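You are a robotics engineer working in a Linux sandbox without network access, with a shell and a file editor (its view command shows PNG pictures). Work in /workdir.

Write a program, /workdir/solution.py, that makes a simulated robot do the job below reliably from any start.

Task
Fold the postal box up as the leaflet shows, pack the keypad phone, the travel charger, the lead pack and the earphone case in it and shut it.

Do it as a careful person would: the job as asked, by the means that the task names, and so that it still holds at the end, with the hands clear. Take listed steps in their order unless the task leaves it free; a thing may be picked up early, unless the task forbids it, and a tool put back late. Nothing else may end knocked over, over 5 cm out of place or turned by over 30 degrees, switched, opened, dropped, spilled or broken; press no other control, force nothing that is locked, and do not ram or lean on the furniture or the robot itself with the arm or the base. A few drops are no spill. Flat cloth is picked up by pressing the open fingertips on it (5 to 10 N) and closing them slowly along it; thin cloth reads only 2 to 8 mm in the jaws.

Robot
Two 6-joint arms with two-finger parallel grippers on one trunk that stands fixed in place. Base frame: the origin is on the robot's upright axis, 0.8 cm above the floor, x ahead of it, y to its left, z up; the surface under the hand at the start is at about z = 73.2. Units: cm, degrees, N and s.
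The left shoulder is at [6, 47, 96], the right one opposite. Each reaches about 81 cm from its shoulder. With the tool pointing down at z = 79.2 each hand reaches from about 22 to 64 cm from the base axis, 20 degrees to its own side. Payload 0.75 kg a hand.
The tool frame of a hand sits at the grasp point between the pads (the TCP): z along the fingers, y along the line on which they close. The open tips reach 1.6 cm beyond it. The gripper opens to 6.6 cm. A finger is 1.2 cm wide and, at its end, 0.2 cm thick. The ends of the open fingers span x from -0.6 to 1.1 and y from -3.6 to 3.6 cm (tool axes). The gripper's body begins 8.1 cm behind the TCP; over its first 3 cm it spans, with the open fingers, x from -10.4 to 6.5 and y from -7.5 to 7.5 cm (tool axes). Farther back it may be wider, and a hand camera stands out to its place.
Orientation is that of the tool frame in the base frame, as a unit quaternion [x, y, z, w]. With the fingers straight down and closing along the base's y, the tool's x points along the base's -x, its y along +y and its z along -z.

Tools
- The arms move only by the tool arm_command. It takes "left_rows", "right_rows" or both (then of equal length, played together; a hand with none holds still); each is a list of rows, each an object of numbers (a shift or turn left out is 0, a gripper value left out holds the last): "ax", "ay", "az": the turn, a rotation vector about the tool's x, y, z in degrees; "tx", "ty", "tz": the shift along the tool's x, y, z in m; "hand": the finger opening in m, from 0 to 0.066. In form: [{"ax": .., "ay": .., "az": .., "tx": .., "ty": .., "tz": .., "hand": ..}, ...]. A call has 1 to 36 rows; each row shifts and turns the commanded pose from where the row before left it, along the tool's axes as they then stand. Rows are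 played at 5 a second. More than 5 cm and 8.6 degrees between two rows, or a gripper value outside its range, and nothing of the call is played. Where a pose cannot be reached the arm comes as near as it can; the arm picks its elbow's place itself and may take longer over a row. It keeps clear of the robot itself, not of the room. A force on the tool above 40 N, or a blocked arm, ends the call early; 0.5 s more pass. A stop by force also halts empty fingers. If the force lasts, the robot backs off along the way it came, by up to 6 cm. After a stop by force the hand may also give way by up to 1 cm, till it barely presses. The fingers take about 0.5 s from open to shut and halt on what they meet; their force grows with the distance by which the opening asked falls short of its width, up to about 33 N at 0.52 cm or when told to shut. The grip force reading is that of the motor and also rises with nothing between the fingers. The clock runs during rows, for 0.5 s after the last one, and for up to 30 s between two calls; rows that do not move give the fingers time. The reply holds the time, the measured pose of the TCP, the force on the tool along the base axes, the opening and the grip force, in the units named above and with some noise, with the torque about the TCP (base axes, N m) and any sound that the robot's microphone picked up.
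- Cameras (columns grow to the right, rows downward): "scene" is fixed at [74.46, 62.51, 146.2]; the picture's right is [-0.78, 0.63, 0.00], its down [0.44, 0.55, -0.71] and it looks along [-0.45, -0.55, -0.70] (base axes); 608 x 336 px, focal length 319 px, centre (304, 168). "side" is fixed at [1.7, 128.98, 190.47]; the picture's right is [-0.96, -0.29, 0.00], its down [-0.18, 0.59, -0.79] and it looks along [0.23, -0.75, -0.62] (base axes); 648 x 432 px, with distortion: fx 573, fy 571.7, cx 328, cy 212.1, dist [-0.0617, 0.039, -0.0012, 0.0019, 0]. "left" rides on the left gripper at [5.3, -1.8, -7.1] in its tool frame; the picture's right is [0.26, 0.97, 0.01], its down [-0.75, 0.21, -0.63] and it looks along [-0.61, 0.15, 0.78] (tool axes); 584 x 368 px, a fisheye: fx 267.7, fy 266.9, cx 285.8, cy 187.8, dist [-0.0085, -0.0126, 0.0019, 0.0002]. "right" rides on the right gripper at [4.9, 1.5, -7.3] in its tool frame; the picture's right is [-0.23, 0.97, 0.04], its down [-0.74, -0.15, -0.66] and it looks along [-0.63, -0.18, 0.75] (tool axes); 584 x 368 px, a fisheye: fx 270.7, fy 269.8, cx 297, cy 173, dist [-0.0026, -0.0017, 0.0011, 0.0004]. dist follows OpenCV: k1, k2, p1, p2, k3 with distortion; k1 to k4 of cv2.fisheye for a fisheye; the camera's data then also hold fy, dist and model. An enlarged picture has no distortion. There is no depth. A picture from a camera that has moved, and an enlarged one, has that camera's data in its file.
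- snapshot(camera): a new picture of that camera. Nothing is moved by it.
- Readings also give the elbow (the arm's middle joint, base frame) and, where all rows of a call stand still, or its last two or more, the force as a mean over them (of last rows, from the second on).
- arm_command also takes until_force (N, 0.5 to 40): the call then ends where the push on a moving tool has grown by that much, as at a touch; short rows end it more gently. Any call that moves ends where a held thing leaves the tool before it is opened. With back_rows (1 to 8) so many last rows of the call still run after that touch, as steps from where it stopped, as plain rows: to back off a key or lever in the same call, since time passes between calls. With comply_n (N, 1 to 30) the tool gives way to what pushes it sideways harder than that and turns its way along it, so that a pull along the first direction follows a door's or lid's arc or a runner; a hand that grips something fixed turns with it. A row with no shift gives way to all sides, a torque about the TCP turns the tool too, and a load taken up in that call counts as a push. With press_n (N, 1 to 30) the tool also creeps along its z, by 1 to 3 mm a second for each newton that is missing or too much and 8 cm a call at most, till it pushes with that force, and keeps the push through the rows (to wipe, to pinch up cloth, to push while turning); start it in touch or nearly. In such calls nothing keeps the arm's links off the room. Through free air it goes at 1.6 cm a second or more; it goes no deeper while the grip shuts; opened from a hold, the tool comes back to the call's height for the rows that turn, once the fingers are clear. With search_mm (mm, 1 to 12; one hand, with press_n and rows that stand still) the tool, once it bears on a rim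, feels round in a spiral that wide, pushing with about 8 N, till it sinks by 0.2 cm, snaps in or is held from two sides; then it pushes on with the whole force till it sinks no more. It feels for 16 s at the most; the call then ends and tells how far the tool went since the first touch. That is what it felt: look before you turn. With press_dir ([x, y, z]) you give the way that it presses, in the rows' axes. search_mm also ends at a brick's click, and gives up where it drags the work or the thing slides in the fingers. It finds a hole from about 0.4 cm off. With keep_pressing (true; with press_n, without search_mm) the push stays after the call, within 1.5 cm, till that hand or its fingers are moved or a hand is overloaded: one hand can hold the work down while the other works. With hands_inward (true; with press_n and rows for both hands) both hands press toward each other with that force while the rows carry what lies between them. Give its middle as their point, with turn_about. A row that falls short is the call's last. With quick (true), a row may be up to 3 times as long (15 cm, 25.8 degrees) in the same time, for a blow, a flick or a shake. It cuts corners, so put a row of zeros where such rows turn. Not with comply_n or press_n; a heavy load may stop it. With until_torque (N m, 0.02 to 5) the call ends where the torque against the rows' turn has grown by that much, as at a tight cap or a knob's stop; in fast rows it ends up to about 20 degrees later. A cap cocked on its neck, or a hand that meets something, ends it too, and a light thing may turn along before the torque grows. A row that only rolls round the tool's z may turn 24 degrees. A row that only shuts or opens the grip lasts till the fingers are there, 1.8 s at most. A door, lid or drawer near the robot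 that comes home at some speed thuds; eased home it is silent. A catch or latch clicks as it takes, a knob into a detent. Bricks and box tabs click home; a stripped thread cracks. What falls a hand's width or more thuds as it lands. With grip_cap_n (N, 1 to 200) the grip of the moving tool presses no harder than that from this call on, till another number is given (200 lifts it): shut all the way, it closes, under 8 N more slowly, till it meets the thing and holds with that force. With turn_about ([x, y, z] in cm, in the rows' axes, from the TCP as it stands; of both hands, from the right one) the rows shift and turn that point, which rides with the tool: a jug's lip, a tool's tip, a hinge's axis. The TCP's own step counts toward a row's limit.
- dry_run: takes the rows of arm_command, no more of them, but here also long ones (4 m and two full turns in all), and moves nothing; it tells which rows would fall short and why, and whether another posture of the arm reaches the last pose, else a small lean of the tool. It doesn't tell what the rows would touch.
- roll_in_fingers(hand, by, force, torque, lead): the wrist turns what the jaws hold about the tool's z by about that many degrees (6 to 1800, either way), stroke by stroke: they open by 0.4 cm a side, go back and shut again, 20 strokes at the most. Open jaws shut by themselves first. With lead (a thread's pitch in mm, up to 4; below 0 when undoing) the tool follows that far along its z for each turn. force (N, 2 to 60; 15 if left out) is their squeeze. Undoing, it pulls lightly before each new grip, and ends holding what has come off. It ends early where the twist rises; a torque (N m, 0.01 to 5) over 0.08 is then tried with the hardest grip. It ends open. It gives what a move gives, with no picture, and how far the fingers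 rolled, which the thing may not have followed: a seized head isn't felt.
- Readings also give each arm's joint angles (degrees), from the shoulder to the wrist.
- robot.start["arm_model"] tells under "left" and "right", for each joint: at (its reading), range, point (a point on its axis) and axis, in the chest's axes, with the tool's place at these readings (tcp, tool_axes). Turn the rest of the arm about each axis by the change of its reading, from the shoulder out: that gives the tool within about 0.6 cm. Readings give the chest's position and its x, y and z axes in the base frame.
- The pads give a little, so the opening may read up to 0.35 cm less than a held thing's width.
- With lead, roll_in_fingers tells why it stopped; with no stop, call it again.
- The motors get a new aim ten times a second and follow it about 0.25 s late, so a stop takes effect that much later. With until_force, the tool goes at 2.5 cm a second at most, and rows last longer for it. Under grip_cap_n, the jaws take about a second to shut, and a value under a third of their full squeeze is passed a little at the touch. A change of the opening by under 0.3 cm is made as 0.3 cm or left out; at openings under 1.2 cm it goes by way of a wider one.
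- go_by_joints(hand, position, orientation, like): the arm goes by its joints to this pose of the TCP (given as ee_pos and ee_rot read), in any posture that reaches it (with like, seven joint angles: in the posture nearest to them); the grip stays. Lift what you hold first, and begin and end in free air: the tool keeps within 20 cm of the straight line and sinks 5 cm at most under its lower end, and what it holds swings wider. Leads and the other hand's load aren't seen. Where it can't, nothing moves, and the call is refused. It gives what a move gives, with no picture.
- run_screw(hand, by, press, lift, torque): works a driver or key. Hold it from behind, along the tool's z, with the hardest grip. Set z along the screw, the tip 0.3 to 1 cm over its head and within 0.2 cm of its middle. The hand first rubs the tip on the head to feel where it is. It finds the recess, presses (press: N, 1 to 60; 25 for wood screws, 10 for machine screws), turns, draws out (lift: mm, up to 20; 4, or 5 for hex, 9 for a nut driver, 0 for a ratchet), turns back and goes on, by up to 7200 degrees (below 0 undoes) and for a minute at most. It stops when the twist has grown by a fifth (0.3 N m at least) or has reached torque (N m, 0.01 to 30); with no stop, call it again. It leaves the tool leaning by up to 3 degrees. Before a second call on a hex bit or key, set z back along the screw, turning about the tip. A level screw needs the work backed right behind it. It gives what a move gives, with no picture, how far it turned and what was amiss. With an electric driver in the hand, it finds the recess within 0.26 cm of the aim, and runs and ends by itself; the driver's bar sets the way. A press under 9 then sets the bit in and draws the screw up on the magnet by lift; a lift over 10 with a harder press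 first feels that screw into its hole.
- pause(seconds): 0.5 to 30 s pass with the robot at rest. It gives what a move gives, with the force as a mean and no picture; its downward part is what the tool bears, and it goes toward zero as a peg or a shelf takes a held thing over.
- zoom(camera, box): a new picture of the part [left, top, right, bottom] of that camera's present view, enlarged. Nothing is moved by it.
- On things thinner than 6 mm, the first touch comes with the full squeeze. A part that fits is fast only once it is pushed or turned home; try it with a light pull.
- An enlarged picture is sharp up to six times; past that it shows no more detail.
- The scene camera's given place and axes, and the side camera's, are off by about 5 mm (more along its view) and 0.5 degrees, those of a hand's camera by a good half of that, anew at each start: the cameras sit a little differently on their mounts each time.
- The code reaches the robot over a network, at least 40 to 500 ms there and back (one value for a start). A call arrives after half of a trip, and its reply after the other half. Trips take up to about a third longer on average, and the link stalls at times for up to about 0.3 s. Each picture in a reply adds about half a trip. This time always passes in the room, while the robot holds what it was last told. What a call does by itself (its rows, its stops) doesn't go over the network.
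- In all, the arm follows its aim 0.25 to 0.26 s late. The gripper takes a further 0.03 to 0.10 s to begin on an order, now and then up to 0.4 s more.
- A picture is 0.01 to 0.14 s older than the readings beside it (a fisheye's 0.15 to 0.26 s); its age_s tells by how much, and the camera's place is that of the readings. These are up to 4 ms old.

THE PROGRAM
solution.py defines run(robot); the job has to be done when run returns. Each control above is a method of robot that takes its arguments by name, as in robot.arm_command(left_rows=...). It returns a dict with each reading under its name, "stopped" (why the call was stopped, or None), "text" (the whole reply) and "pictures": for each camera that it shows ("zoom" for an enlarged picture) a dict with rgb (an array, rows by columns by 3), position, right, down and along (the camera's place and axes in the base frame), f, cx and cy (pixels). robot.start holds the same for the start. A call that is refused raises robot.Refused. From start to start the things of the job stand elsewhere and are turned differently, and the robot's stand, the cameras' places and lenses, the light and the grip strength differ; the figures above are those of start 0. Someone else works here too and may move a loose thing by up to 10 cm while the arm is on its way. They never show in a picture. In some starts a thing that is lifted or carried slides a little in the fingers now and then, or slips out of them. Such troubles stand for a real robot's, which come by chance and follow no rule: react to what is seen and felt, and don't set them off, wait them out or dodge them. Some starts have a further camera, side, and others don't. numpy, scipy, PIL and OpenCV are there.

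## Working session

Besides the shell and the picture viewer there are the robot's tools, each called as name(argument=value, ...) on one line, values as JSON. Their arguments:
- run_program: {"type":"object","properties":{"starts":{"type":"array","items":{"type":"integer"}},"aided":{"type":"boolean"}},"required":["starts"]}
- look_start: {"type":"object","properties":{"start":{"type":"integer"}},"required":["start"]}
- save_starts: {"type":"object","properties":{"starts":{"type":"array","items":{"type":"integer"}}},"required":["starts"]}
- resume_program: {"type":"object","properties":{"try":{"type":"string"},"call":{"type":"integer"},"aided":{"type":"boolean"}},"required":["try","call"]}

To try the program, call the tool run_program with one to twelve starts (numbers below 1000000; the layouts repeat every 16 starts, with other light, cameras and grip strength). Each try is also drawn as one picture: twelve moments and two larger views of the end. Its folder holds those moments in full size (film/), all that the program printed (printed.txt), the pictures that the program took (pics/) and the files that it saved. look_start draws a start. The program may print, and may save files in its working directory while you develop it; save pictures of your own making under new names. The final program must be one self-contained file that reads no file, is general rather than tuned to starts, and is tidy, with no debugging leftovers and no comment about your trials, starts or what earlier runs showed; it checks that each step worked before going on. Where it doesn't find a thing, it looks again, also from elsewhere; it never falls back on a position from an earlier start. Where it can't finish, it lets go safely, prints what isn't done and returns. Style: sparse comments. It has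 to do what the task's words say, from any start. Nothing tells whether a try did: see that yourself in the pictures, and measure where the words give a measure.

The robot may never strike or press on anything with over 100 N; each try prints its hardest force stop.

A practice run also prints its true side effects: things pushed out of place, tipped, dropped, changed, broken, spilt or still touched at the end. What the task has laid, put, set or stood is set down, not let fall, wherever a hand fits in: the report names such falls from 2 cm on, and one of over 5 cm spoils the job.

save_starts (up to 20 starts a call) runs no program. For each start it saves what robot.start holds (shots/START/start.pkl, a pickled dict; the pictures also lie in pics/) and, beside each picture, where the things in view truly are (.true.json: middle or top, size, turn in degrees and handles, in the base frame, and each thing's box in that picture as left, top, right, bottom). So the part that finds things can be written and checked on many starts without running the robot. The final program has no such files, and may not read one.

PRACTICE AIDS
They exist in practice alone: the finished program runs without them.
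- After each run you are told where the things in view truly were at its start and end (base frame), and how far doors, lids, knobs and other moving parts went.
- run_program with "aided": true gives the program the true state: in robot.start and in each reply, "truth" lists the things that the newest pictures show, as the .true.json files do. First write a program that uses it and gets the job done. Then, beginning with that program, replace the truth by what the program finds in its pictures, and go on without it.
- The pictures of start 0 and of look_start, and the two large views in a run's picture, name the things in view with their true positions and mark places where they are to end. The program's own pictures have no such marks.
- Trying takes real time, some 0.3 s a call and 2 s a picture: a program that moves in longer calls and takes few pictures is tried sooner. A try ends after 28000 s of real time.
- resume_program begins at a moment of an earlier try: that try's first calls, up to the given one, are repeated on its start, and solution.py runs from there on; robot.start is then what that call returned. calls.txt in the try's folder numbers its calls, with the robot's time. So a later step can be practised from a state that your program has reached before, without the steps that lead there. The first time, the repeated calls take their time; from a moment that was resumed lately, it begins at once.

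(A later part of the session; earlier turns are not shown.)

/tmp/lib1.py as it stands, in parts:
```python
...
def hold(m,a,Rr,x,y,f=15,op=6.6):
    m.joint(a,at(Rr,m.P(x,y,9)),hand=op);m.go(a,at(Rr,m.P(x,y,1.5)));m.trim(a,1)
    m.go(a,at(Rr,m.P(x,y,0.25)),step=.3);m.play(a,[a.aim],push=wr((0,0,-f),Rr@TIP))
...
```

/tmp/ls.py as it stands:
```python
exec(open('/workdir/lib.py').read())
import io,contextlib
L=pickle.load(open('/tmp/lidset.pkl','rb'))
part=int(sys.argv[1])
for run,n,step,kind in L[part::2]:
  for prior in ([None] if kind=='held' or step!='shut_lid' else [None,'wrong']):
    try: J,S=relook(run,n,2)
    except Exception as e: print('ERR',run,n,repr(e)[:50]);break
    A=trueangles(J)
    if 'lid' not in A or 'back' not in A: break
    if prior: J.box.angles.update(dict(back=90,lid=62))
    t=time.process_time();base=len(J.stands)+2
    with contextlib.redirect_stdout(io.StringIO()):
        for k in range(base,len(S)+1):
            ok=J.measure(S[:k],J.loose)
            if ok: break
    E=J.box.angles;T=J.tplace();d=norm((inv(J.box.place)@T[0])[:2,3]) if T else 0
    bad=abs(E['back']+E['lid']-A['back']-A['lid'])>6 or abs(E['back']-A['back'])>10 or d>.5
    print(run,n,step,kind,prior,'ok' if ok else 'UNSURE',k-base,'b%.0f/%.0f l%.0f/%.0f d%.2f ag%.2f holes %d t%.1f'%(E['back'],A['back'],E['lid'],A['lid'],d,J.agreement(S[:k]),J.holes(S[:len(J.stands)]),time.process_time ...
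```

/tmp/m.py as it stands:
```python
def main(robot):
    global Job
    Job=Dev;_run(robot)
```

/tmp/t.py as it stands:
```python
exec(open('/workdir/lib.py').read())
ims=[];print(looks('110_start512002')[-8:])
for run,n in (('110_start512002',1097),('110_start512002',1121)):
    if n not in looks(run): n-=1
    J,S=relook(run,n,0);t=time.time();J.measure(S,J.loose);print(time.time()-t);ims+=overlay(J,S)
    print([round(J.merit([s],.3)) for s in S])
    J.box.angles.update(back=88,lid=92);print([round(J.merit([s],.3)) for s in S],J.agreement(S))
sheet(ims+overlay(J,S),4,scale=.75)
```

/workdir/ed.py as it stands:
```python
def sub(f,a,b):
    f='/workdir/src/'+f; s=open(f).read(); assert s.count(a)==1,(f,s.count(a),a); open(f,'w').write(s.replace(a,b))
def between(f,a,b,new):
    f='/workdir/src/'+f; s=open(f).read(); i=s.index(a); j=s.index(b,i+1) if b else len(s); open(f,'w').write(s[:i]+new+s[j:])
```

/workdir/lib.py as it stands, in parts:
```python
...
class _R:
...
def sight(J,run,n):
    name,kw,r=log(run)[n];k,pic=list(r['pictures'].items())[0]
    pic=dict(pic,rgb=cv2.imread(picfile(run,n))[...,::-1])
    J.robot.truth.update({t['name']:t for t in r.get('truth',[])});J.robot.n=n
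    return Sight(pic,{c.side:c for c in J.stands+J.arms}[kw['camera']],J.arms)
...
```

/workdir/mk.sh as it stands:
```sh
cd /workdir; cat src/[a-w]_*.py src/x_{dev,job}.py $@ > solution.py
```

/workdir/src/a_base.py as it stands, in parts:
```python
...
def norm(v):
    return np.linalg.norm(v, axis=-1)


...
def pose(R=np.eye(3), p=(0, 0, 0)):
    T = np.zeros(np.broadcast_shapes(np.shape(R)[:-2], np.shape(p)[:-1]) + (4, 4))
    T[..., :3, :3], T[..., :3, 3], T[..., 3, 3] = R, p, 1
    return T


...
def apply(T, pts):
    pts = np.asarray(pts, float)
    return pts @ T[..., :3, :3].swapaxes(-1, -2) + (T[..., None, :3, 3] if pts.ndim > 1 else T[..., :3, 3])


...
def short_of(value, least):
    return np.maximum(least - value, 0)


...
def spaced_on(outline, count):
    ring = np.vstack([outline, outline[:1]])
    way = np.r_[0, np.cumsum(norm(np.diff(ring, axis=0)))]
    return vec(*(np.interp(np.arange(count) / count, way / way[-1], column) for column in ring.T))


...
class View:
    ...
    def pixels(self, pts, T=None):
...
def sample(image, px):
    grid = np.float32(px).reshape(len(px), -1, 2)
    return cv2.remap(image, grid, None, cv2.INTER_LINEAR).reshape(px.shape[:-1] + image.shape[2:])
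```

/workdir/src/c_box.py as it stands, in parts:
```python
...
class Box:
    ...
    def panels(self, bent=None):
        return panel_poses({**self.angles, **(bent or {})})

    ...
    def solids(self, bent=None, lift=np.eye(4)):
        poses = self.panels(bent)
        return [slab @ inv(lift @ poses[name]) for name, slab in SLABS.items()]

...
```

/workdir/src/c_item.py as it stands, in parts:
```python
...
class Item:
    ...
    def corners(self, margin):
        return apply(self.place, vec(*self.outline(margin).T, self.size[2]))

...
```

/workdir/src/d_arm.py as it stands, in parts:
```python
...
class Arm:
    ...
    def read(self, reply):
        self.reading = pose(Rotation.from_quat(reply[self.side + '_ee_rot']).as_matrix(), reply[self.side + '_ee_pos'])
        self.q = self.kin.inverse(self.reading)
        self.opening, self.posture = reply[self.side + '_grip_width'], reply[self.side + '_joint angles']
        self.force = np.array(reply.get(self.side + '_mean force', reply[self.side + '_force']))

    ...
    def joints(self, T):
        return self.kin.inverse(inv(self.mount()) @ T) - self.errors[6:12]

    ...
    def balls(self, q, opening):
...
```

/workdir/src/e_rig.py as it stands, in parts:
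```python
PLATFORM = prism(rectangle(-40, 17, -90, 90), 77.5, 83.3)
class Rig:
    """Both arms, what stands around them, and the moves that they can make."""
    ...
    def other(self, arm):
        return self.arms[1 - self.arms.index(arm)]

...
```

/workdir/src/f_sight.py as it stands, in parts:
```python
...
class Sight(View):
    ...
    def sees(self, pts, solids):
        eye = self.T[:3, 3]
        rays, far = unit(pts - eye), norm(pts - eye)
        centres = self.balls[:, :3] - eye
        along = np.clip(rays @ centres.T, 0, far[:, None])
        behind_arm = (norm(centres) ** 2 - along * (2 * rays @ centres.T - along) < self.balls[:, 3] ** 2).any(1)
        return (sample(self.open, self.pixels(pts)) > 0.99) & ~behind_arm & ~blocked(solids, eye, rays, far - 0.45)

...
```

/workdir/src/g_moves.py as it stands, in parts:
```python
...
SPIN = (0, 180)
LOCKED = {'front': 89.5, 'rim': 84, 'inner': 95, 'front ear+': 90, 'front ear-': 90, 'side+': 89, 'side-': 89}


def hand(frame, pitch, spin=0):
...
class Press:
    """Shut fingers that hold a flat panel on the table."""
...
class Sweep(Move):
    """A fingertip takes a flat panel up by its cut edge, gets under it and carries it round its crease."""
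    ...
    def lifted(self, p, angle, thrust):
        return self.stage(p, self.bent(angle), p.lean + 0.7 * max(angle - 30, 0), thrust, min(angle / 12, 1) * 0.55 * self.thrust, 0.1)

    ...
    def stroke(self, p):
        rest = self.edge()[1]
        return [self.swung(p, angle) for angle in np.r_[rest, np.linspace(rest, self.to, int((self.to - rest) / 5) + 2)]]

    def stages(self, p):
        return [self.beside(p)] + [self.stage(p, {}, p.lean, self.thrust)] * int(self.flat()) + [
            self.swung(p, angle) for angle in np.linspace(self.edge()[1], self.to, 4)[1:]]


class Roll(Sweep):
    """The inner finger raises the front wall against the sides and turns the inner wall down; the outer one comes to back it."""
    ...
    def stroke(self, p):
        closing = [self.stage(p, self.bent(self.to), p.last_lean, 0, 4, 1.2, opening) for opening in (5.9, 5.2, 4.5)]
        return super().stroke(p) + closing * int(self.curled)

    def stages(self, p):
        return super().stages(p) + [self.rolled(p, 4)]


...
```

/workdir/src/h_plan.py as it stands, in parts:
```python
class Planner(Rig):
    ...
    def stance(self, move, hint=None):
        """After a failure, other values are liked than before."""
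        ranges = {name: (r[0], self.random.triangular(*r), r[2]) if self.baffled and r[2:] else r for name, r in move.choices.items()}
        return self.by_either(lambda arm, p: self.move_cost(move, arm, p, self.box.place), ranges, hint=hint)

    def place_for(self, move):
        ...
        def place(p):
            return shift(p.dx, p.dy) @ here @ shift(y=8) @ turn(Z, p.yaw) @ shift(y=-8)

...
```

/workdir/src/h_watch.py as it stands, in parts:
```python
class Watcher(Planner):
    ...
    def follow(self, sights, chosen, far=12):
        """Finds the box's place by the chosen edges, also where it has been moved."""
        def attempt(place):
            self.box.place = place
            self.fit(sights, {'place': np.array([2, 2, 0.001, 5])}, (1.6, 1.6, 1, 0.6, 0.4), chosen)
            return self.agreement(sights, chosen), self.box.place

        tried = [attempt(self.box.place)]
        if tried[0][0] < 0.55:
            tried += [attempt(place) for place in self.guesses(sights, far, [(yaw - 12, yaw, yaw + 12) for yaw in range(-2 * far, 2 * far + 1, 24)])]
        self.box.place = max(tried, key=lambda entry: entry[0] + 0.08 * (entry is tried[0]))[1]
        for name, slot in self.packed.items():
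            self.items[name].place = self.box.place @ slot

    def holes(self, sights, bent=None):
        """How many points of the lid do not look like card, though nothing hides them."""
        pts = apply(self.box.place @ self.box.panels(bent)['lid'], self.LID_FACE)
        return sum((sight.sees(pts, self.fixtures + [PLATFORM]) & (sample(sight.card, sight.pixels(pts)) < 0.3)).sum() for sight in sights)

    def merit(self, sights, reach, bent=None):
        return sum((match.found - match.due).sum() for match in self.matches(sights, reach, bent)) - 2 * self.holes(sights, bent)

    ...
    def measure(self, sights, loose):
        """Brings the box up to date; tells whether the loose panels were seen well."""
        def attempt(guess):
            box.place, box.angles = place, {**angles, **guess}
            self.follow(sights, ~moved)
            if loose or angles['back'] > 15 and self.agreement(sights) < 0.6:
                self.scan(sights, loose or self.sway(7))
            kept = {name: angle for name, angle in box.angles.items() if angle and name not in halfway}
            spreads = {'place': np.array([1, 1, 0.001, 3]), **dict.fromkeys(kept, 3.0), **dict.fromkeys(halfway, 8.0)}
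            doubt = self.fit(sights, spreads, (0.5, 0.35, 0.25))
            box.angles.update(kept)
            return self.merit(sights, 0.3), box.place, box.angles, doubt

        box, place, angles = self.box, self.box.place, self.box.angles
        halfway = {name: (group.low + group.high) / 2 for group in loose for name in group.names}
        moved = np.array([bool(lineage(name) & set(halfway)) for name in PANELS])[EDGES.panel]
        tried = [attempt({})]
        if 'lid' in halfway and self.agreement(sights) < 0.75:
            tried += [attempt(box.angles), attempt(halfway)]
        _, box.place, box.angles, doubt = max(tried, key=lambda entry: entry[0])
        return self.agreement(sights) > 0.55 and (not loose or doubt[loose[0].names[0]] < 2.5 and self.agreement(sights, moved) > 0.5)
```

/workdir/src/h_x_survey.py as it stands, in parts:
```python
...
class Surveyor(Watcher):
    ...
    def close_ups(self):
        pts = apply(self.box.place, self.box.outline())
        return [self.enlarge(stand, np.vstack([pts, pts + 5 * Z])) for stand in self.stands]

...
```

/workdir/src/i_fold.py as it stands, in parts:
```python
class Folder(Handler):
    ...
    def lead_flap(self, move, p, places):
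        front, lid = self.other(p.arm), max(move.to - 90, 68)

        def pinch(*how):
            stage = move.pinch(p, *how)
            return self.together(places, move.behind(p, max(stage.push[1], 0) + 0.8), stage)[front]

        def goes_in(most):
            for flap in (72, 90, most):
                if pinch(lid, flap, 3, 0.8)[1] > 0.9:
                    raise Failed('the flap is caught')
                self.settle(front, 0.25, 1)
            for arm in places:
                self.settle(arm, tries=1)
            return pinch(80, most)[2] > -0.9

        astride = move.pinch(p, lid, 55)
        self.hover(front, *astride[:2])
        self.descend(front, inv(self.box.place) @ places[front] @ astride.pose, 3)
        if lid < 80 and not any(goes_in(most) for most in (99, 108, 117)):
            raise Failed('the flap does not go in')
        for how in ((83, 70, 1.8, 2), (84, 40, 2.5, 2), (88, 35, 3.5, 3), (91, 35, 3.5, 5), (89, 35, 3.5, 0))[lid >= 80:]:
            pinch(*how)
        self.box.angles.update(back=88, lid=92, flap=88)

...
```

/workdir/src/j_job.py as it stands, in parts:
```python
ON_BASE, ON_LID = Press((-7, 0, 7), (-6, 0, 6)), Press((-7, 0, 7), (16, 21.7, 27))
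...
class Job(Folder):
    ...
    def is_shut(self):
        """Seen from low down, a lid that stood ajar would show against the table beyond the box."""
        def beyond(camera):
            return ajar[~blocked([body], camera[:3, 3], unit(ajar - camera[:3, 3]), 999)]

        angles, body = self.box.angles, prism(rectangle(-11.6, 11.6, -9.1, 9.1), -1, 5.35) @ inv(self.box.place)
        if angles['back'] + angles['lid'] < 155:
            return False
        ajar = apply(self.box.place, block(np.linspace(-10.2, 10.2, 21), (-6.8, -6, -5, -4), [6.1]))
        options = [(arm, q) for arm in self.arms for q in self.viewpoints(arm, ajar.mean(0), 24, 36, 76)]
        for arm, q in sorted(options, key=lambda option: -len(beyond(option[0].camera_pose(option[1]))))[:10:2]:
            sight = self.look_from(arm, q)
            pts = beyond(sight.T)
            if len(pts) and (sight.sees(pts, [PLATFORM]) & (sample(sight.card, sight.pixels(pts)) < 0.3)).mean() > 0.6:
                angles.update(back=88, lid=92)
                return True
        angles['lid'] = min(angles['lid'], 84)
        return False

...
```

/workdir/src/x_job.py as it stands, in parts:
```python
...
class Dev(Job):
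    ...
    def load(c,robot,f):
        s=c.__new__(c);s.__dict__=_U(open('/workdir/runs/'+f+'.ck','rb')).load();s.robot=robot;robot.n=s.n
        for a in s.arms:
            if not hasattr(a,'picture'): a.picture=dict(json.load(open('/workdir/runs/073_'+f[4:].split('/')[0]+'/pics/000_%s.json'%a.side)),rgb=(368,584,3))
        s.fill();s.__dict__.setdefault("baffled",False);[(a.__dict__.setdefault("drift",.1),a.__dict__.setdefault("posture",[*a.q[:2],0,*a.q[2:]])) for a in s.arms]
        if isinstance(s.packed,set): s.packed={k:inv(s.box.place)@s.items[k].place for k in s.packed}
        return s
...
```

View /tmp/o.png

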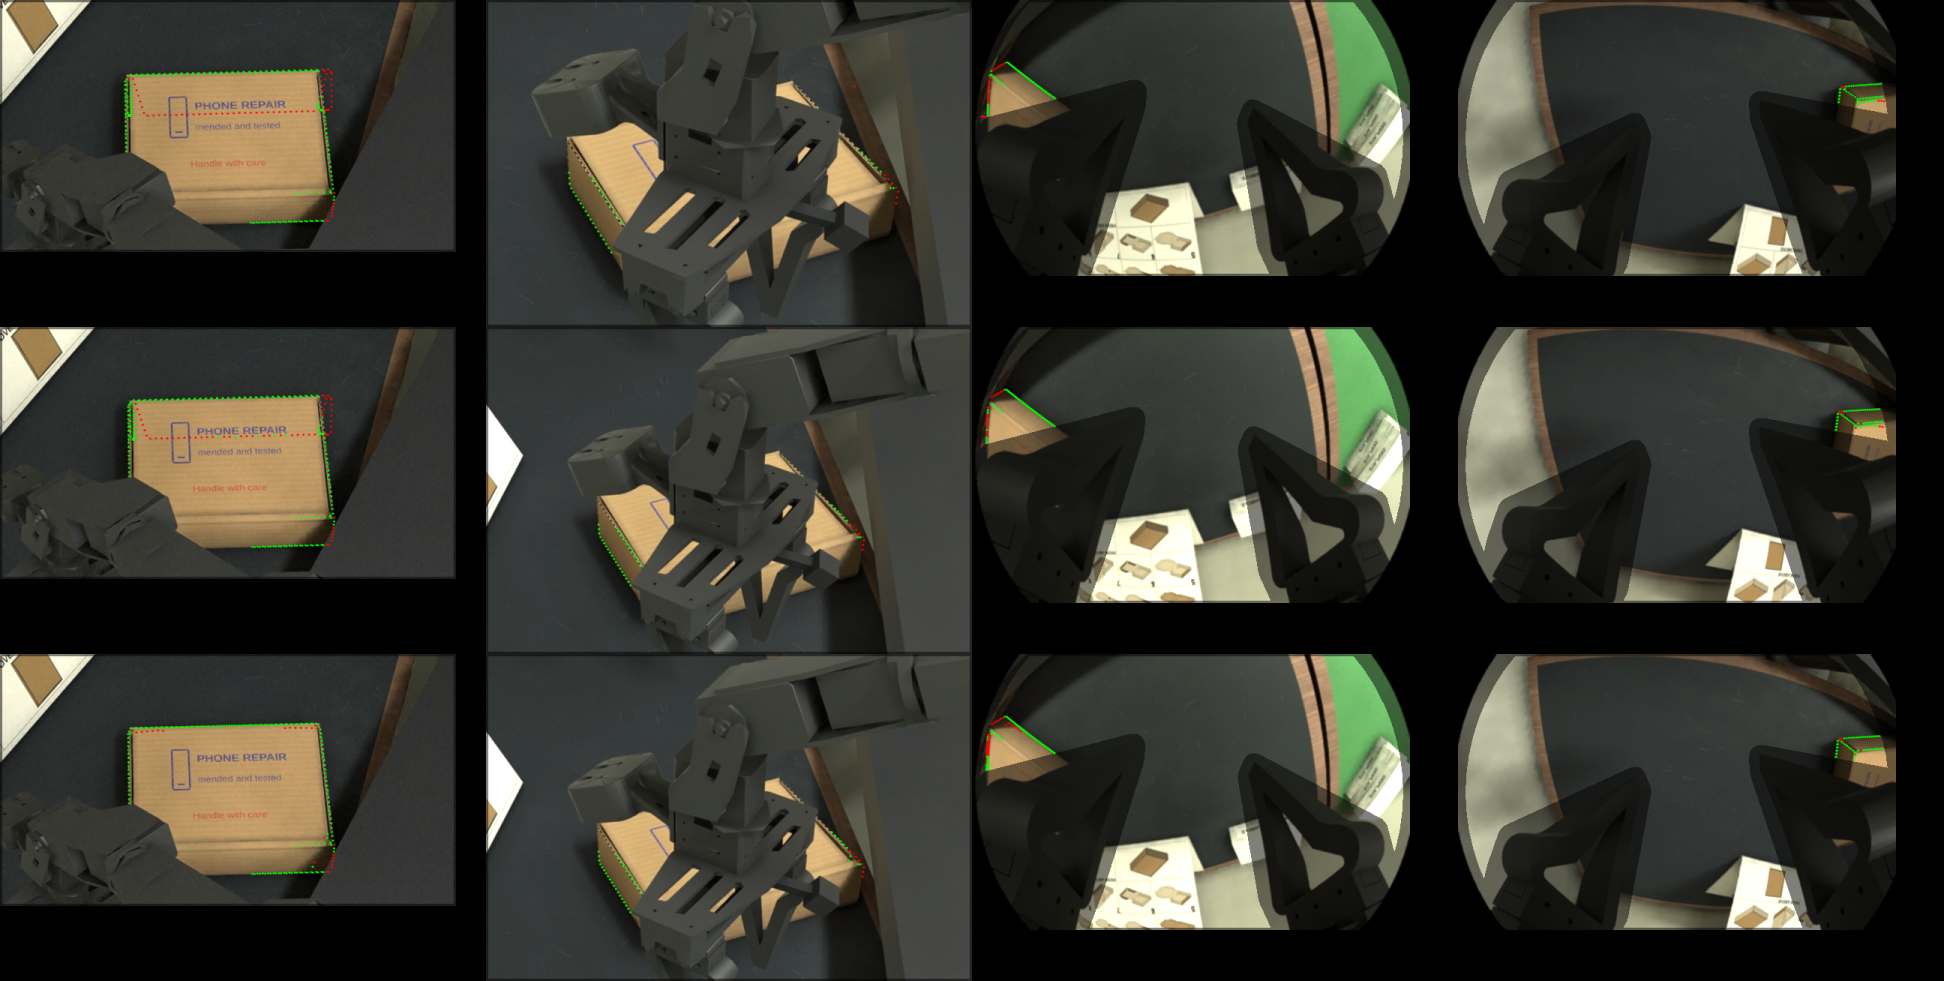

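```bash
cd /workdir && cat > /tmp/e.py <<'EOF'
exec(open('/workdir/ed.py').read())
between('h_watch.py',"    def holes","    def merit","""    def surprises(self, sights, bent=None):
        \"\"\"How many points in view look like card on the packed things, or unlike it on the lid.\"\"\"
        def count(pts, solids, card):
            return sum((sight.sees(pts, solids) & ((sample(sight.card, sight.pixels(pts)) > 0.3) == card)).sum() for sight in sights)

        hiding, tops = self.fixtures + [PLATFORM], [spaced_on(self.items[name].corners(-1.3), 8) for name in self.packed]
        holes = count(apply(self.box.place @ self.box.panels(bent)['lid'], self.LID_FACE), hiding, False)
        return holes + (count(np.vstack(tops), hiding + self.box.solids(bent, self.box.place), True) if tops else 0)

""")
sub('h_watch.py',"self.holes(","self.surprises(")
sub('h_watch.py',"""        for name, slot in self.packed.items():
            self.items[name].place = self.box.place @ slot
""","""        self.bring_along()

    def bring_along(self):
        for name, slot in self.packed.items():
            self.items[name].place = self.box.place @ slot
""")
sub('h_watch.py',"""key=lambda entry: entry[0])
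""","""key=lambda entry: entry[0])
        self.bring_along()
""")
sub('j_job.py',"if angles['back'] + angles['lid'] < 155:","if angles['back'] + angles['lid'] < 155 or self.surprises(self.close_ups(), SHUT) > 22:")
sub('j_job.py',"angles.update(back=88, lid=92)","angles.update(SHUT)")
sub('i_fold.py',"self.box.angles.update(back=88, lid=92, flap=88)","self.box.angles.update(SHUT)")
sub('g_moves.py',"""'side-': 89}
""","""'side-': 89}
SHUT = {'back': 88, 'lid': 92, 'flap': 88}
""")
EOF
python3 /tmp/e.py; python3 /tmp/t.py; sed -i 's/J.holes/J.surprises/g; s/^  for prior in/  if run not in _LOGS: _LOGS.clear()\n  for prior in/; s/in L\[part::2\]/in [l for l in L if l[2]=="shut_lid" and l[3]=="full"][part::2]/; s/\[None,.wrong.\]/["wrong"]/' /tmp/ls.py
export OMP_NUM_THREADS=1 OPENBLAS_NUM_THREADS=1; timeout 540 python3 /tmp/ls.py 0 > /tmp/ls0.txt 2>&1 & timeout 540 python3 /tmp/ls.py 1 > /tmp/ls1.txt 2>&1 ; wait; cat /tmp/ls?.txt | cut -d' ' -f1,2,6- 
```

```text
[1016, 1026, 1040, 1047, 1069, 1096, 1104, 1121]
  look 1100 [32.9  0.2] -152.0 d0.11 ag0.78  back=89/88 lid=78/nan
5.506320476531982
[92, 9, 20, 28]
[67, 19, 18, 29] 0.7918660287081339
  look 1125 [32.9  0.2] -152.0 d0.10 ag0.81  back=89/88 lid=77/nan flap=70/86!
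5.68543553352356
[102, 6, 30, 27]
[65, 18, 18, 28] 0.7746478873239436
083_start32 1216 ok 0 b7/6 l33/35 d0.21 ag0.79 holes 15 t19.6 sh [47, 42] 
083_start32 1296 ok 0 b5/5 l28/28 d0.20 ag0.86 holes 13 t6.7 sh [44, 40] 
083_start36 1188 ok 0 b38/38 l9/9 d0.17 ag0.91 holes 7 t6.5 sh [46, 41] 
083_start36 1263 ok 0 b52/52 l52/52 d0.23 ag0.82 holes 16 t6.7 sh [41, 42] 
083_start36 1314 ok 0 b52/52 l52/52 d0.21 ag0.76 holes 43 t6.8 sh [48, 48] 
083_start39 940 ok 0 b33/35 l11/10 d0.09 ag0.89 holes 2 t6.5 sh [42, 1] 
083_start39 1017 ok 0 b52/52 l52/52 d0.11 ag0.76 holes 13 t6.8 sh [45, 37] 
083_start39 1069 ok 0 b52/52 l52/51 d0.10 ag0.72 holes 20 t20.1 sh [46, 30] 
084_start39 988 ok 0 b88/88 l90/95 d0.11 ag0.91 holes 5 t6.2 sh [3, 0] 
087_start101 1072 ok 0 b88/87 l91/93 d0.32 ag0.85 holes 2 t5.9 sh [1, 1] 
087_start104 1105 ok 0 b47/46 l24/25 d0.21 ag0.84 holes 0 t20.2 sh [1, 43] 
087_start105 1153 UNSURE 2 b32/30 l15/7 d0.07 ag0.82 holes 1 t23.1 sh [2, 6] BAD
087_start105 1191 ok 0 b31/26 l21/26 d0.86 ag0.65 holes 0 t16.7 sh [7, 10] BAD
087_start105 1215 ok 0 b13/8 l12/19 d0.25 ag0.64 holes 14 t17.6 sh [8, 32] 
087_start105 1289 ok 0 b6/2 l10/15 d0.18 ag0.72 holes 0 t16.9 sh [16, 22] 
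087_start105 1329 UNSURE 0 b10/2 l4/14 d0.23 ag0.63 holes 0 t18.4 sh [0, 1] 
087_start105 1346 ok 0 b8/9 l21/19 d0.08 ag0.74 holes 0 t17.0 sh [14, 19] 
087_start105 1445 ok 0 b88/87 l88/88 d0.11 ag0.87 holes 10 t5.9 sh [5, 5] 
087_start106 1028 ok 0 b88/88 l91/93 d0.18 ag0.77 holes 1 t6.5 sh [0, 0] 
087_start109 1078 ok 0 b46/46 l21/21 d0.19 ag0.78 holes 9 t6.8 sh [48, 1] 
087_start109 1175 ok 0 b89/87 l87/89 d0.13 ag0.87 holes 0 t5.9 sh [0, 0] 
087_start97 990 ok 0 b89/88 l89/94 d0.15 ag0.87 holes 0 t5.7 sh [0, 0] 
087_start99 1150 ok 0 b90/88 l92/93 d0.19 ag0.80 holes 0 t6.2 sh [0, 0] 
089_start107 980 ok 0 b90/88 l93/94 d0.17 ag0.89 holes 1 t4.9 sh [0] 
089_start109 998 ok 0 b89/88 l92/94 d0.12 ag0.86 holes 0 t4.9 sh [0] 
089_start111 1107 ok 0 b50/48 l32/33 d0.26 ag0.90 holes 2 t14.5 sh [29] 
089_start111 1171 UNSURE 0 b45/51 l77/67 d0.21 ag0.67 holes 1 t14.7 sh [17] 
089_start111 1246 ok 1 b42/40 l55/57 d0.25 ag0.83 holes 0 t29.7 sh [0] 
089_start111 1439 ok 0 b51/50 l58/58 d0.16 ag0.93 holes 6 t4.0 sh [14] 
089_start112 1050 ok 0 b88/87 l89/93 d0.26 ag0.83 holes 0 t4.1 sh [0] 
089_start114 974 UNSURE 0 b51/36 l93/90 d5.36 ag0.48 holes 9 t13.6 sh [9] BAD
089_start118 1004 ok 0 b82/81 l60/61 d0.12 ag0.81 holes 1 t4.2 sh [41] 
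089_start118 1084 ok 0 b83/83 l63/64 d0.16 ag0.80 holes 1 t4.3 sh [27] 
089_start118 1147 ok 0 b88/87 l90/91 d0.10 ag0.93 holes 1 t4.6 sh [0] 
093_start131 927 ok 0 b88/88 l87/95 d0.13 ag0.85 holes 0 t3.9 sh [2] BAD
093_start131 1140 ok 0 b88/88 l88/95 d0.21 ag0.71 holes 3 t12.9 sh [3] 
093_start132 1313 ok 0 b86/87 l93/92 d0.13 ag0.90 holes 4 t6.0 sh [0, 5] 
093_start132 1400 UNSURE 0 b77/88 l91/94 d0.91 ag0.28 holes 6 t18.2 sh [0, 5] BAD
093_start133 1465 ok 1 b96/89 l82/93 d0.24 ag0.84 holes 0 t8.5 sh [0] 
093_start138 1099 ok 0 b103/88 l76/94 d0.23 ag0.86 holes 8 t5.9 sh [1, 4] BAD
094_start148 1558 ok 0 b88/87 l78/92 d0.21 ag0.78 holes 2 t5.9 sh [0, 5] BAD
097_start160 1061 ok 0 b88/88 l89/95 d0.22 ag0.83 holes 6 t6.3 sh [2, 2] 
097_start162 1127 ok 0 b88/88 l84/95 d0.10 ag0.83 holes 4 t6.3 sh [3, 5] BAD
097_start164 1077 ok 0 b90/87 l75/93 d0.24 ag0.79 holes 3 t16.8 sh [1, 3] BAD
097_start167 1064 ok 2 b90/88 l90/94 d0.04 ag0.73 holes 0 t42.0 sh [0] 
102_start169 950 ok 0 b88/88 l94/94 d0.14 ag0.82 holes 0 t4.0 sh [0] 
102_start171 945 ok 0 b88/88 l89/95 d0.08 ag0.89 holes 9 t6.0 sh [3, 5] 
102_start173 1024 ok 0 b93/88 l91/95 d0.17 ag0.81 holes 1 t7.1 sh [0, 2] 
102_start175 1037 ok 0 b99/88 l79/95 d0.18 ag0.89 holes 0 t5.3 sh [1] BAD
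106_start1207 1157 ok 0 b89/88 l89/94 d0.14 ag0.88 holes 2 t6.7 sh [2, 0] 
083_start32 1163 ok 0 b53/54 l50/49 d0.15 ag0.79 holes 11 t6.8 sh [33, 3] 
083_start32 1241 ok 0 b34/36 l59/57 d0.16 ag0.82 holes 1 t19.7 sh [43, 0] 
083_start32 1322 ok 0 b36/37 l59/58 d0.18 ag0.81 holes 8 t6.6 sh [41, 1] 
083_start36 1238 ok 0 b54/53 l53/53 d0.27 ag0.78 holes 5 t6.5 sh [47, 40] 
083_start36 1288 ok 0 b52/52 l52/52 d0.31 ag0.77 holes 36 t6.9 sh [48, 52] 
083_start36 1339 ok 0 b52/52 l52/52 d0.29 ag0.73 holes 30 t19.2 sh [51, 44] 
083_start39 991 ok 0 b52/52 l52/52 d0.07 ag0.80 holes 1 t6.7 sh [39, 26] 
083_start39 1043 ok 0 b52/52 l52/51 d0.05 ag0.72 holes 36 t20.1 sh [43, 35] 
083_start39 1095 ok 0 b52/52 l52/52 d0.05 ag0.69 holes 17 t19.9 sh [56, 32] 
087_start101 1024 ok 0 b39/37 l5/9 d0.24 ag0.88 holes 3 t6.4 sh [52, 55] 
087_start104 1052 ok 0 b40/38 l7/10 d0.23 ag0.81 holes 0 t6.4 sh [48, 52] 
087_start104 1155 ok 0 b88/88 l90/94 d0.10 ag0.86 holes 6 t6.6 sh [2, 1] 
087_start105 1180 ok 0 b31/28 l23/26 d0.31 ag0.77 holes 3 t20.6 sh [1, 9] 
087_start105 1202 ok 0 b36/29 l19/26 d1.01 ag0.62 holes 2 t16.5 sh [6, 12] BAD
087_start105 1248 ok 0 b1/2 l16/14 d0.18 ag0.76 holes 0 t6.1 sh [19, 18] 
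087_start105 1283 ok 0 b4/2 l13/15 d0.19 ag0.80 holes 0 t5.9 sh [16, 22] 
087_start105 1305 UNSURE 0 b10/2 l5/15 d0.22 ag0.74 holes 0 t18.2 sh [4, 5] 
087_start105 1340 ok 0 b10/9 l19/19 d0.10 ag0.69 holes 0 t17.7 sh [15, 22] 
087_start105 1398 ok 0 b44/48 l38/33 d0.06 ag0.78 holes 0 t6.5 sh [45, 40] 
087_start106 981 ok 0 b36/38 l11/9 d0.09 ag0.83 holes 0 t6.0 sh [28, 9] 
087_start109 1029 ok 0 b36/37 l11/10 d0.16 ag0.91 holes 0 t6.6 sh [52, 47] 
087_start109 1130 ok 0 b50/48 l31/33 d0.42 ag0.79 holes 1 t6.9 sh [9, 13] 
087_start97 943 ok 0 b36/36 l8/9 d0.20 ag0.89 holes 3 t6.7 sh [48, 45] 
087_start99 1103 ok 0 b40/37 l6/9 d0.15 ag0.70 holes 6 t20.2 sh [35, 43] 
089_start105 1540 ok 0 b90/88 l88/94 d0.10 ag0.91 holes 4 t4.9 sh [3] 
089_start108 990 ok 0 b88/88 l105/93 d0.16 ag0.83 holes 4 t4.9 sh [0] BAD
089_start110 1007 ok 0 b88/88 l89/94 d0.11 ag0.89 holes 3 t4.7 sh [1] 
089_start111 1154 ok 0 b86/84 l68/70 d0.18 ag0.84 holes 0 t4.4 sh [6] 
089_start111 1228 ok 0 b85/84 l68/68 d0.17 ag0.88 holes 0 t5.2 sh [9] 
089_start111 1484 ok 0 b88/88 l98/94 d0.14 ag0.91 holes 0 t4.5 sh [0] 
089_start114 965 ok 0 b85/84 l67/68 d0.07 ag0.56 holes 0 t14.3 sh [4] 
089_start118 958 ok 0 b48/48 l34/34 d0.09 ag0.91 holes 3 t4.8 sh [52] 
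089_start118 1034 ok 0 b52/52 l54/54 d0.12 ag0.85 holes 7 t4.3 sh [53] 
093_start129 991 ok 0 b89/88 l89/94 d0.09 ag0.88 holes 9 t6.3 sh [3, 5] 
093_start132 1259 ok 0 b84/88 l98/94 d0.05 ag0.82 holes 5 t6.2 sh [0, 4] 
093_start132 1467 ok 0 b88/88 l87/94 d0.00 ag0.91 holes 5 t6.0 sh [0, 4] 
093_start136 1127 ok 0 b88/88 l88/93 d0.09 ag0.84 holes 5 t6.1 sh [0, 2] 
093_start143 1036 ok 0 b89/88 l89/95 d0.23 ag0.85 holes 4 t5.7 sh [0, 3] 
094_start157 1379 ok 0 b88/88 l92/94 d0.16 ag0.87 holes 2 t3.6 sh [2] 
097_start161 1071 ok 0 b89/88 l83/94 d0.20 ag0.81 holes 2 t4.3 sh [1] BAD
097_start163 1029 ok 0 b89/88 l93/94 d0.13 ag0.85 holes 0 t4.3 sh [0] 
097_start165 1050 ok 0 b88/88 l77/94 d0.28 ag0.68 holes 3 t17.9 sh [1, 4] BAD
102_start168 1051 ok 0 b91/89 l88/94 d0.22 ag0.87 holes 0 t3.4 sh [0] 
102_start170 925 ok 0 b88/88 l88/94 d0.28 ag0.92 holes 3 t4.1 sh [1] 
102_start172 1129 ok 1 b91/88 l87/94 d0.20 ag0.90 holes 0 t15.6 sh [0] 
102_start174 1043 ok 0 b89/88 l78/94 d0.11 ag0.91 holes 5 t3.7 sh [1] BAD
106_start1200 1115 ok 0 b98/88 l80/94 d0.18 ag0.79 holes 0 t5.4 sh [0, 1] 
106_start1209 1068 ok 0 b88/88 l100/94 d0.14 ag0.82 holes 1 t4.8 sh [1, 2] BAD
106_start1214 974 ok 0 b97/88 l81/95 d0.24 ag0.85 holes 1 t5.4 sh [0, 0] 
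110_start608003 1039 ok 0 b89/87 l91/93 d0.13 ag0.88 holes 3 t5.5 sh [1, 2] 
110_start896007 1442 ok 0 b88/88 l101/94 d0.08 ag0.83 holes 0 t5.3 sh [0, 2] BAD
```

```bash
cd /workdir && cat > /tmp/t.py <<'EOF'
exec(open('/workdir/lib.py').read())
import re,io,contextlib,random
M=float(sys.argv[1])
def crowding(first, second):
    apart = norm(first[0][..., :, None, :] - second[0][..., None, :, :]) - first[1][:, None] - second[1]
    return short_of(apart, M).max((-1, -2))
Rig.crowding=staticmethod(crowding)
C=[]
for f in sorted(glob.glob('/workdir/runs/1[01][026]_*/dev.txt')):
    C+=[(f.split('/')[-2],m[1],m[2],m[3],int(m[4])) for m in re.finditer(r'CK (\d+) (Sweep|Roll) (\S+) (171|172|122|163)',open(f).read())]
random.seed(1);random.shuffle(C)
for run,n,kind,name,to in C:
    r=_R();J=Dev.load(r,f'{run}/{n}');r.truth={};J.baffled=False
    m=Roll(J.box,ON_BASE) if kind=='Roll' else Sweep(J.box,name,ON_BASE if 'side' in name else ON_LID if 'wing' in name else Press((-7, 0, 7), (17.5, 20, 24)),to)
    with contextlib.redirect_stdout(io.StringIO()):
        p=J.stance(m);p=J.stance(m,p) if p.fault>.3 else p;moved=0
        if p.fault>=.5:
            T,b=J.place_for(m)
            if b.fault<=p.fault-.3: J.box.place=T;J.items={};p=J.stance(m,b);moved=1
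    h=J.other(p.arm);hb=h.balls(h.joints(J.box.place@m.hold.pose(p)),0);g=99
    for st in m.stages(p):
        wb=p.arm.balls(p.arm.joints(J.box.place@st.pose),st.opening);g=min(g,(norm(wb[0][:,None]-hb[0])-wb[1][:,None]-hb[1]).min())
    g2=99
    for st in m.stroke(p)+[m.lifted(p,a,1) for a in (5,20,38)]:
        wb=p.arm.balls(p.arm.joints(J.box.place@st.pose),st.opening);g2=min(g2,(norm(wb[0][:,None]-hb[0])-wb[1][:,None]-hb[1]).min())
    print('%-16s %-6s mv%d f%.2f gap%4.1f %4.1f along%5.1f pitch%4.0f hp%4.0f hl%4.0f'%(run,name,moved,p.fault,g,g2,p.along,p.pitch,p.hold_pitch,p.hold_lean),flush=True)
EOF
export OMP_NUM_THREADS=1 OPENBLAS_NUM_THREADS=1; timeout 500 python3 /tmp/t.py 2.0 > /tmp/a.txt 2>&1 & timeout 500 python3 /tmp/t.py 2.8 > /tmp/b.txt 2>&1 ; wait; paste /tmp/a.txt <(cut -c24- /tmp/b.txt)
```

```text
102_start174     wing+  mv1 f0.00 gap 2.1  2.0 along  0.3 pitch  14 hp  -8 hl  -8	 mv1 f0.00 gap 2.9  2.9 along  0.8 pitch   7 hp -10 hl  13
102_start171     flap   mv0 f0.05 gap 2.2  1.8 along  0.7 pitch  -3 hp  17 hl -18	 mv0 f0.09 gap 3.0  2.5 along  1.0 pitch  -2 hp  17 hl -15
102_start169     wing+  mv1 f0.01 gap 2.3  2.3 along  0.4 pitch -11 hp  -3 hl -11	 mv1 f0.01 gap 3.1  3.1 along -1.2 pitch  -9 hp -16 hl -11
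110_start896007  side+  mv1 f0.00 gap 2.4  2.4 along  0.6 pitch   3 hp  19 hl -11	 mv1 f0.00 gap 3.8  3.8 along  0.5 pitch  16 hp  10 hl   9
102_start169     wing-  mv0 f0.32 gap 3.5  2.9 along -1.4 pitch -33 hp -14 hl -15	 mv0 f0.35 gap 4.0  3.2 along -1.2 pitch -30 hp -12 hl -26
110_start608003  front  mv0 f0.23 gap 2.2 10.6 along -0.6 pitch   0 hp  29 hl -19	 mv0 f0.14 gap 3.9 11.7 along -1.5 pitch  -9 hp -40 hl -11
102_start171     front  mv0 f0.15 gap 2.8 10.7 along  0.7 pitch -12 hp -38 hl  -8	 mv0 f0.16 gap 3.2 10.7 along -1.4 pitch  -8 hp -34 hl -12
106_start1214    side-  mv1 f0.18 gap 1.8  1.8 along -0.6 pitch  35 hp -15 hl   5	 mv1 f0.07 gap 3.0  3.0 along  0.1 pitch  34 hp  24 hl  -5
102_start168     wing-  mv0 f0.44 gap 3.4  3.3 along  0.2 pitch  35 hp -26 hl   1	 mv0 f0.37 gap 5.2  4.5 along  1.7 pitch  35 hp  -9 hl  24
102_start174     side+  mv0 f0.11 gap 3.3  3.2 along -0.7 pitch   3 hp -40 hl   2	 mv0 f0.31 gap 2.6  2.6 along  1.1 pitch   5 hp  31 hl  -2
102_start173     wing-  mv1 f0.00 gap 3.0  3.0 along  0.1 pitch  13 hp   4 hl  -8	 mv0 f0.49 gap 9.3  9.0 along -0.3 pitch  25 hp  31 hl -31
110_start512002  wing-  mv1 f0.16 gap 2.7  2.7 along  0.3 pitch   7 hp  20 hl  -7	 mv1 f0.07 gap 2.9  2.3 along  0.3 pitch  18 hp  16 hl -25
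102_start174     front  mv0 f0.13 gap 2.4 10.4 along  0.3 pitch -10 hp -28 hl  30	 mv0 f0.12 gap 3.4 11.4 along -1.1 pitch  -9 hp -27 hl  19
110_start608003  side-  mv0 f0.05 gap 2.1  2.0 along -1.9 pitch -34 hp -24 hl  13	 mv0 f0.23 gap 4.9  4.6 along -1.7 pitch -32 hp -23 hl  -5
106_start1212    front  mv0 f0.13 gap 2.1 10.1 along  0.6 pitch -14 hp  20 hl -17	 mv0 f0.20 gap 2.9 10.5 along -0.2 pitch  -8 hp -17 hl -27
110_start512002  flap   mv0 f0.49 gap 3.3  2.8 along  0.7 pitch  20 hp  27 hl  19	 mv1 f0.00 gap 3.3  3.0 along  0.5 pitch  -3 hp  40 hl   6
106_start1200    wing-  mv1 f0.06 gap 1.9  1.9 along -0.7 pitch   1 hp   1 hl  21	 mv1 f0.01 gap 2.9  2.6 along -0.5 pitch  12 hp  -6 hl  13
106_start1209    wing+  mv1 f0.19 gap 2.3  2.3 along -0.0 pitch  18 hp  22 hl  -8	 mv1 f0.00 gap 3.5  3.5 along -1.2 pitch  -9 hp -20 hl -14
110_start896007  wing+  mv0 f0.00 gap 2.7  2.7 along -0.2 pitch  10 hp  14 hl  16	 mv0 f0.00 gap 3.3  3.3 along  0.7 pitch  -6 hp  16 hl -12
102_start170     wing+  mv1 f0.04 gap 3.4  3.4 along -0.3 pitch   6 hp  22 hl -15	 mv1 f0.04 gap 2.7  2.7 along  0.4 pitch  12 hp  26 hl   0
102_start170     front  mv0 f0.12 gap 2.5 10.7 along  2.1 pitch  -9 hp  14 hl  35	 mv0 f0.16 gap 3.4 11.2 along -0.0 pitch -12 hp  23 hl  29
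110_start512002  side+  mv1 f0.25 gap 2.2  1.8 along -0.6 pitch  28 hp  14 hl -12	 mv1 f0.14 gap 2.9  2.9 along  1.0 pitch  22 hp  -5 hl  27
102_start175     side-  mv1 f0.17 gap 1.9  1.4 along -1.3 pitch -35 hp  -4 hl -20	 mv1 f0.18 gap 2.6  2.5 along -2.0 pitch -29 hp  26 hl  -2
106_start1209    flap   mv1 f0.00 gap 2.1  1.6 along -0.1 pitch  -7 hp  18 hl -20	 mv1 f0.00 gap 3.4  2.9 along -0.1 pitch  -2 hp  20 hl -21
102_start172     side+  mv1 f0.00 gap 2.7  2.7 along  0.7 pitch  10 hp -22 hl   6	 mv1 f0.03 gap 4.0  4.0 along  0.6 pitch  13 hp  17 hl  -6
102_start171     wing+  mv1 f0.00 gap 2.0  2.0 along  0.5 pitch   5 hp -12 hl  16	 mv1 f0.00 gap 2.9  2.3 along -0.5 pitch  12 hp  13 hl  -3
110_start896007  flap   mv1 f0.00 gap 2.0  1.6 along  0.8 pitch  -0 hp  20 hl  12	 mv1 f0.01 gap 2.8  2.3 along  0.4 pitch   8 hp  21 hl  17
110_start512002  front  mv0 f0.12 gap 2.6  9.0 along -1.3 pitch  -9 hp  23 hl -11	 mv0 f0.12 gap 3.4  9.9 along -3.0 pitch  -9 hp  30 hl  -3
102_start168     flap   mv0 f0.10 gap 2.7  2.3 along  1.0 pitch -14 hp  32 hl -11	 mv0 f0.29 gap 2.5  2.4 along  0.7 pitch -10 hp -39 hl  14
110_start704004  side-  mv0 f0.12 gap 2.3  1.9 along  0.7 pitch  24 hp   7 hl -24	 mv0 f0.12 gap 2.9  2.9 along  1.4 pitch  35 hp -24 hl -15
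106_start1217    wing+  mv0 f0.00 gap 3.2  3.0 along  0.9 pitch  18 hp  15 hl -11	 mv0 f0.00 gap 4.3  3.9 along  1.6 pitch  22 hp -17 hl -11
110_start512002  wing+  mv1 f0.02 gap 2.8  2.8 along  0.1 pitch  -0 hp -28 hl  -5	 mv1 f0.04 gap 3.0  3.0 along  1.5 pitch  -6 hp  31 hl  -2
110_start704004  flap   mv0 f0.02 gap 2.5  2.0 along -1.3 pitch  -3 hp  33 hl -15	 mv0 f0.04 gap 3.0  2.5 along -0.6 pitch -18 hp  -9 hl  34
102_start173     side-  mv0 f0.37 gap 2.7  2.7 along  3.1 pitch  34 hp  22 hl -12	 mv0 f0.47 gap 3.2  3.2 along  3.2 pitch  35 hp -19 hl -17
106_start1217    side-  mv1 f0.27 gap 3.5  3.1 along -1.2 pitch -27 hp  -9 hl -14	 mv1 f0.01 gap 3.9  3.9 along  0.1 pitch -29 hp -20 hl  12
102_start172     side-  mv1 f0.17 gap 1.9  1.9 along -0.9 pitch -23 hp  15 hl  -8	 mv1 f0.18 gap 3.8  3.7 along -0.3 pitch -31 hp  16 hl  -5
102_start175     side+  mv1 f0.00 gap 2.2  2.2 along -0.1 pitch -11 hp -11 hl -10	 mv1 f0.01 gap 3.0  3.0 along  0.1 pitch  -5 hp  24 hl   4
102_start173     side+  mv1 f0.00 gap 2.1  2.1 along -0.1 pitch   5 hp -18 hl   9	 mv1 f0.00 gap 3.0  3.0 along -0.5 pitch  11 hp  10 hl  -8
102_start174     side-  mv1 f0.11 gap 3.6  3.5 along -2.3 pitch -35 hp   9 hl -20	 mv1 f0.10 gap 3.7  3.2 along -3.2 pitch -35 hp -11 hl -12
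106_start1200    front  mv0 f0.19 gap 2.2  8.3 along -1.5 pitch -11 hp -21 hl  15	 mv0 f0.26 gap 3.2  8.0 along -0.1 pitch -13 hp -24 hl  16
102_start171     side+  mv0 f0.00 gap 2.2  1.7 along  2.2 pitch  35 hp  -7 hl  16	 mv0 f0.01 gap 2.8  2.8 along  2.7 pitch  35 hp   6 hl  10
110_start608003  wing-  mv0 f0.42 gap 7.8  7.4 along  0.6 pitch  35 hp  26 hl -26	 mv0 f0.32 gap 8.7  8.0 along -1.3 pitch  35 hp   2 hl -35
106_start1212    side+  mv1 f0.05 gap 1.9  1.9 along -1.1 pitch  -5 hp -13 hl -13	 mv1 f0.02 gap 3.2  3.2 along -0.3 pitch  -8 hp  19 hl   8
106_start1214    front  mv0 f0.13 gap 2.3 10.9 along  0.5 pitch  -9 hp  30 hl  15	 mv0 f0.13 gap 2.9 11.2 along  1.8 pitch -10 hp  31 hl  13
110_start896007  wing-  mv1 f0.00 gap 2.2  2.2 along  0.1 pitch   6 hp   8 hl -19	 mv1 f0.00 gap 2.8  2.8 along  0.6 pitch -11 hp  16 hl -17
102_start175     wing-  mv0 f0.49 gap 8.5  8.1 along  0.7 pitch  29 hp  10 hl -32	 mv1 f0.00 gap 3.1  3.1 along  0.3 pitch   5 hp   9 hl -12
106_start1200    wing+  mv0 f0.11 gap 2.8  2.8 along -1.1 pitch -19 hp -28 hl   7	 mv0 f0.07 gap 3.8  3.7 along  1.1 pitch -26 hp -21 hl -14
102_start171     wing-  mv0 f0.18 gap 3.6  3.6 along  0.2 pitch  21 hp -10 hl  28	 mv0 f0.18 gap 2.9  2.7 along -0.6 pitch  10 hp  23 hl -26
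102_start175     flap   mv1 f0.05 gap 2.3  1.8 along  0.0 pitch  23 hp -26 hl  25	 mv1 f0.00 gap 2.9  2.6 along -1.0 pitch   8 hp  17 hl  26
102_start169     side+  mv1 f0.28 gap 2.0  2.0 along  1.5 pitch  -7 hp -19 hl  30	
```

```bash
cd /workdir && python3 -c "
exec(open('ed.py').read())
sub('e_rig.py','short_of(apart, 2.0)','short_of(apart, 2.8)')
" && bash mk.sh /tmp/m.py && python3 -m pyflakes solution.py 2>&1 | head -5; python3 -c "import solution"; sed -n '/def follow/,$p' src/h_watch.py; df -h /workdir | tail -1
```

```text
python3.13: No module named pyflakes
    def follow(self, sights, chosen, far=12):
        """Finds the box's place by the chosen edges, also where it has been moved."""
        def attempt(place):
            self.box.place = place
            self.fit(sights, {'place': np.array([2, 2, 0.001, 5])}, (1.6, 1.6, 1, 0.6, 0.4), chosen)
            return self.agreement(sights, chosen), self.box.place

        tried = [attempt(self.box.place)]
        if tried[0][0] < 0.55:
            tried += [attempt(place) for place in self.guesses(sights, far, [(yaw - 12, yaw, yaw + 12) for yaw in range(-2 * far, 2 * far + 1, 24)])]
        self.box.place = max(tried, key=lambda entry: entry[0] + 0.08 * (entry is tried[0]))[1]
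        self.bring_along()

    def bring_along(self):
        for name, slot in self.packed.items():
            self.items[name].place = self.box.place @ slot

    def surprises(self, sights, bent=None):
        """How many points in view look like card on the packed things, or unlike it on the lid."""
        def count(pts, solids, card):
            return sum((sight.sees(pts, solids) & ((sample(sight.card, sight.pixels(pts)) > 0.3) == card)).sum() for sight in sights)

        hiding, tops = self.fixtures + [PLATFORM], [spaced_on(self.items[name].corners(-1.3), 8) for name in self.packed]
        holes = count(apply(self.box.place @ self.box.panels(bent)['lid'], self.LID_FACE), hiding, False)
        return holes + (count(np.vstack(tops), hiding + self.box.solids(bent, self.box.place), True) if tops else 0)

    def merit(self, sights, reach, bent=None):
        return sum((match.found - match.due).sum() for match in self.matches(sights, reach, bent)) - 2 * self.surprises(sights, bent)

    def sway(self, by):
        return [Loose([name], self.box.angles[name] - by, self.box.angles[name] + by) for name in ('back', 'lid')]

    def scan(self, sights, loose):
        """Tries the loose creases through their ranges."""
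        def bent(angles):
            return {name: angle for group, angle in zip(loose, angles) for name in group.names}

        reach = 0.9 if 'lid' in loose[-1].names else 0.4
        grid = product(*(np.arange(group.low, group.high + 1, 7.0) for group in loose))
        rough = sorted(grid, key=lambda angles: -self.merit(sights, reach, bent(angles)))
        fine = [np.add(near, step) for near in rough[:4] for step in product((-2.3, 0, 2.3), repeat=len(loose))]
        self.box.angles.update(bent(max(fine, key=lambda angles: self.merit(sights, 0.3, bent(angles)))))

    def measure(self, sights, loose):
        """Brings the box up to date; tells whether the loose panels were seen well."""
        def attempt(guess):
            box.place, box.angles = place, {**angles, **guess}
            self.follow(sights, ~moved)
            if loose or angles['back'] > 15 and self.agreement(sights) < 0.6:
                self.scan(sights, loose or self.sway(7))
            kept = {name: angle for name, angle in box.angles.items() if angle and name not in halfway}
            spreads = {'place': np.array([1, 1, 0.001, 3]), **dict.fromkeys(kept, 3.0), **dict.fromkeys(halfway, 8.0)}
            doubt = self.fit(sights, spreads, (0.5, 0.35, 0.25))
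            box.angles.update(kept)
            return self.merit(sights, 0.3), box.place, box.angles, doubt

        box, place, angles = self.box, self.box.place, self.box.angles
        halfway = {name: (group.low + group.high) / 2 for group in loose for name in group.names}
        moved = np.array([bool(lineage(name) & set(halfway)) for name in PANELS])[EDGES.panel]
        tried = [attempt({})]
        if 'lid' in halfway and self.agreement(sights) < 0.75:
            tried += [attempt(box.angles), attempt(halfway)]
        _, box.place, box.angles, doubt = max(tried, key=lambda entry: entry[0])
        self.bring_along()
        return self.agreement(sights) > 0.55 and (not loose or doubt[loose[0].names[0]] < 2.5 and self.agreement(sights, moved) > 0.5)
/dev/vda        252G   17G   65G  21% /
```

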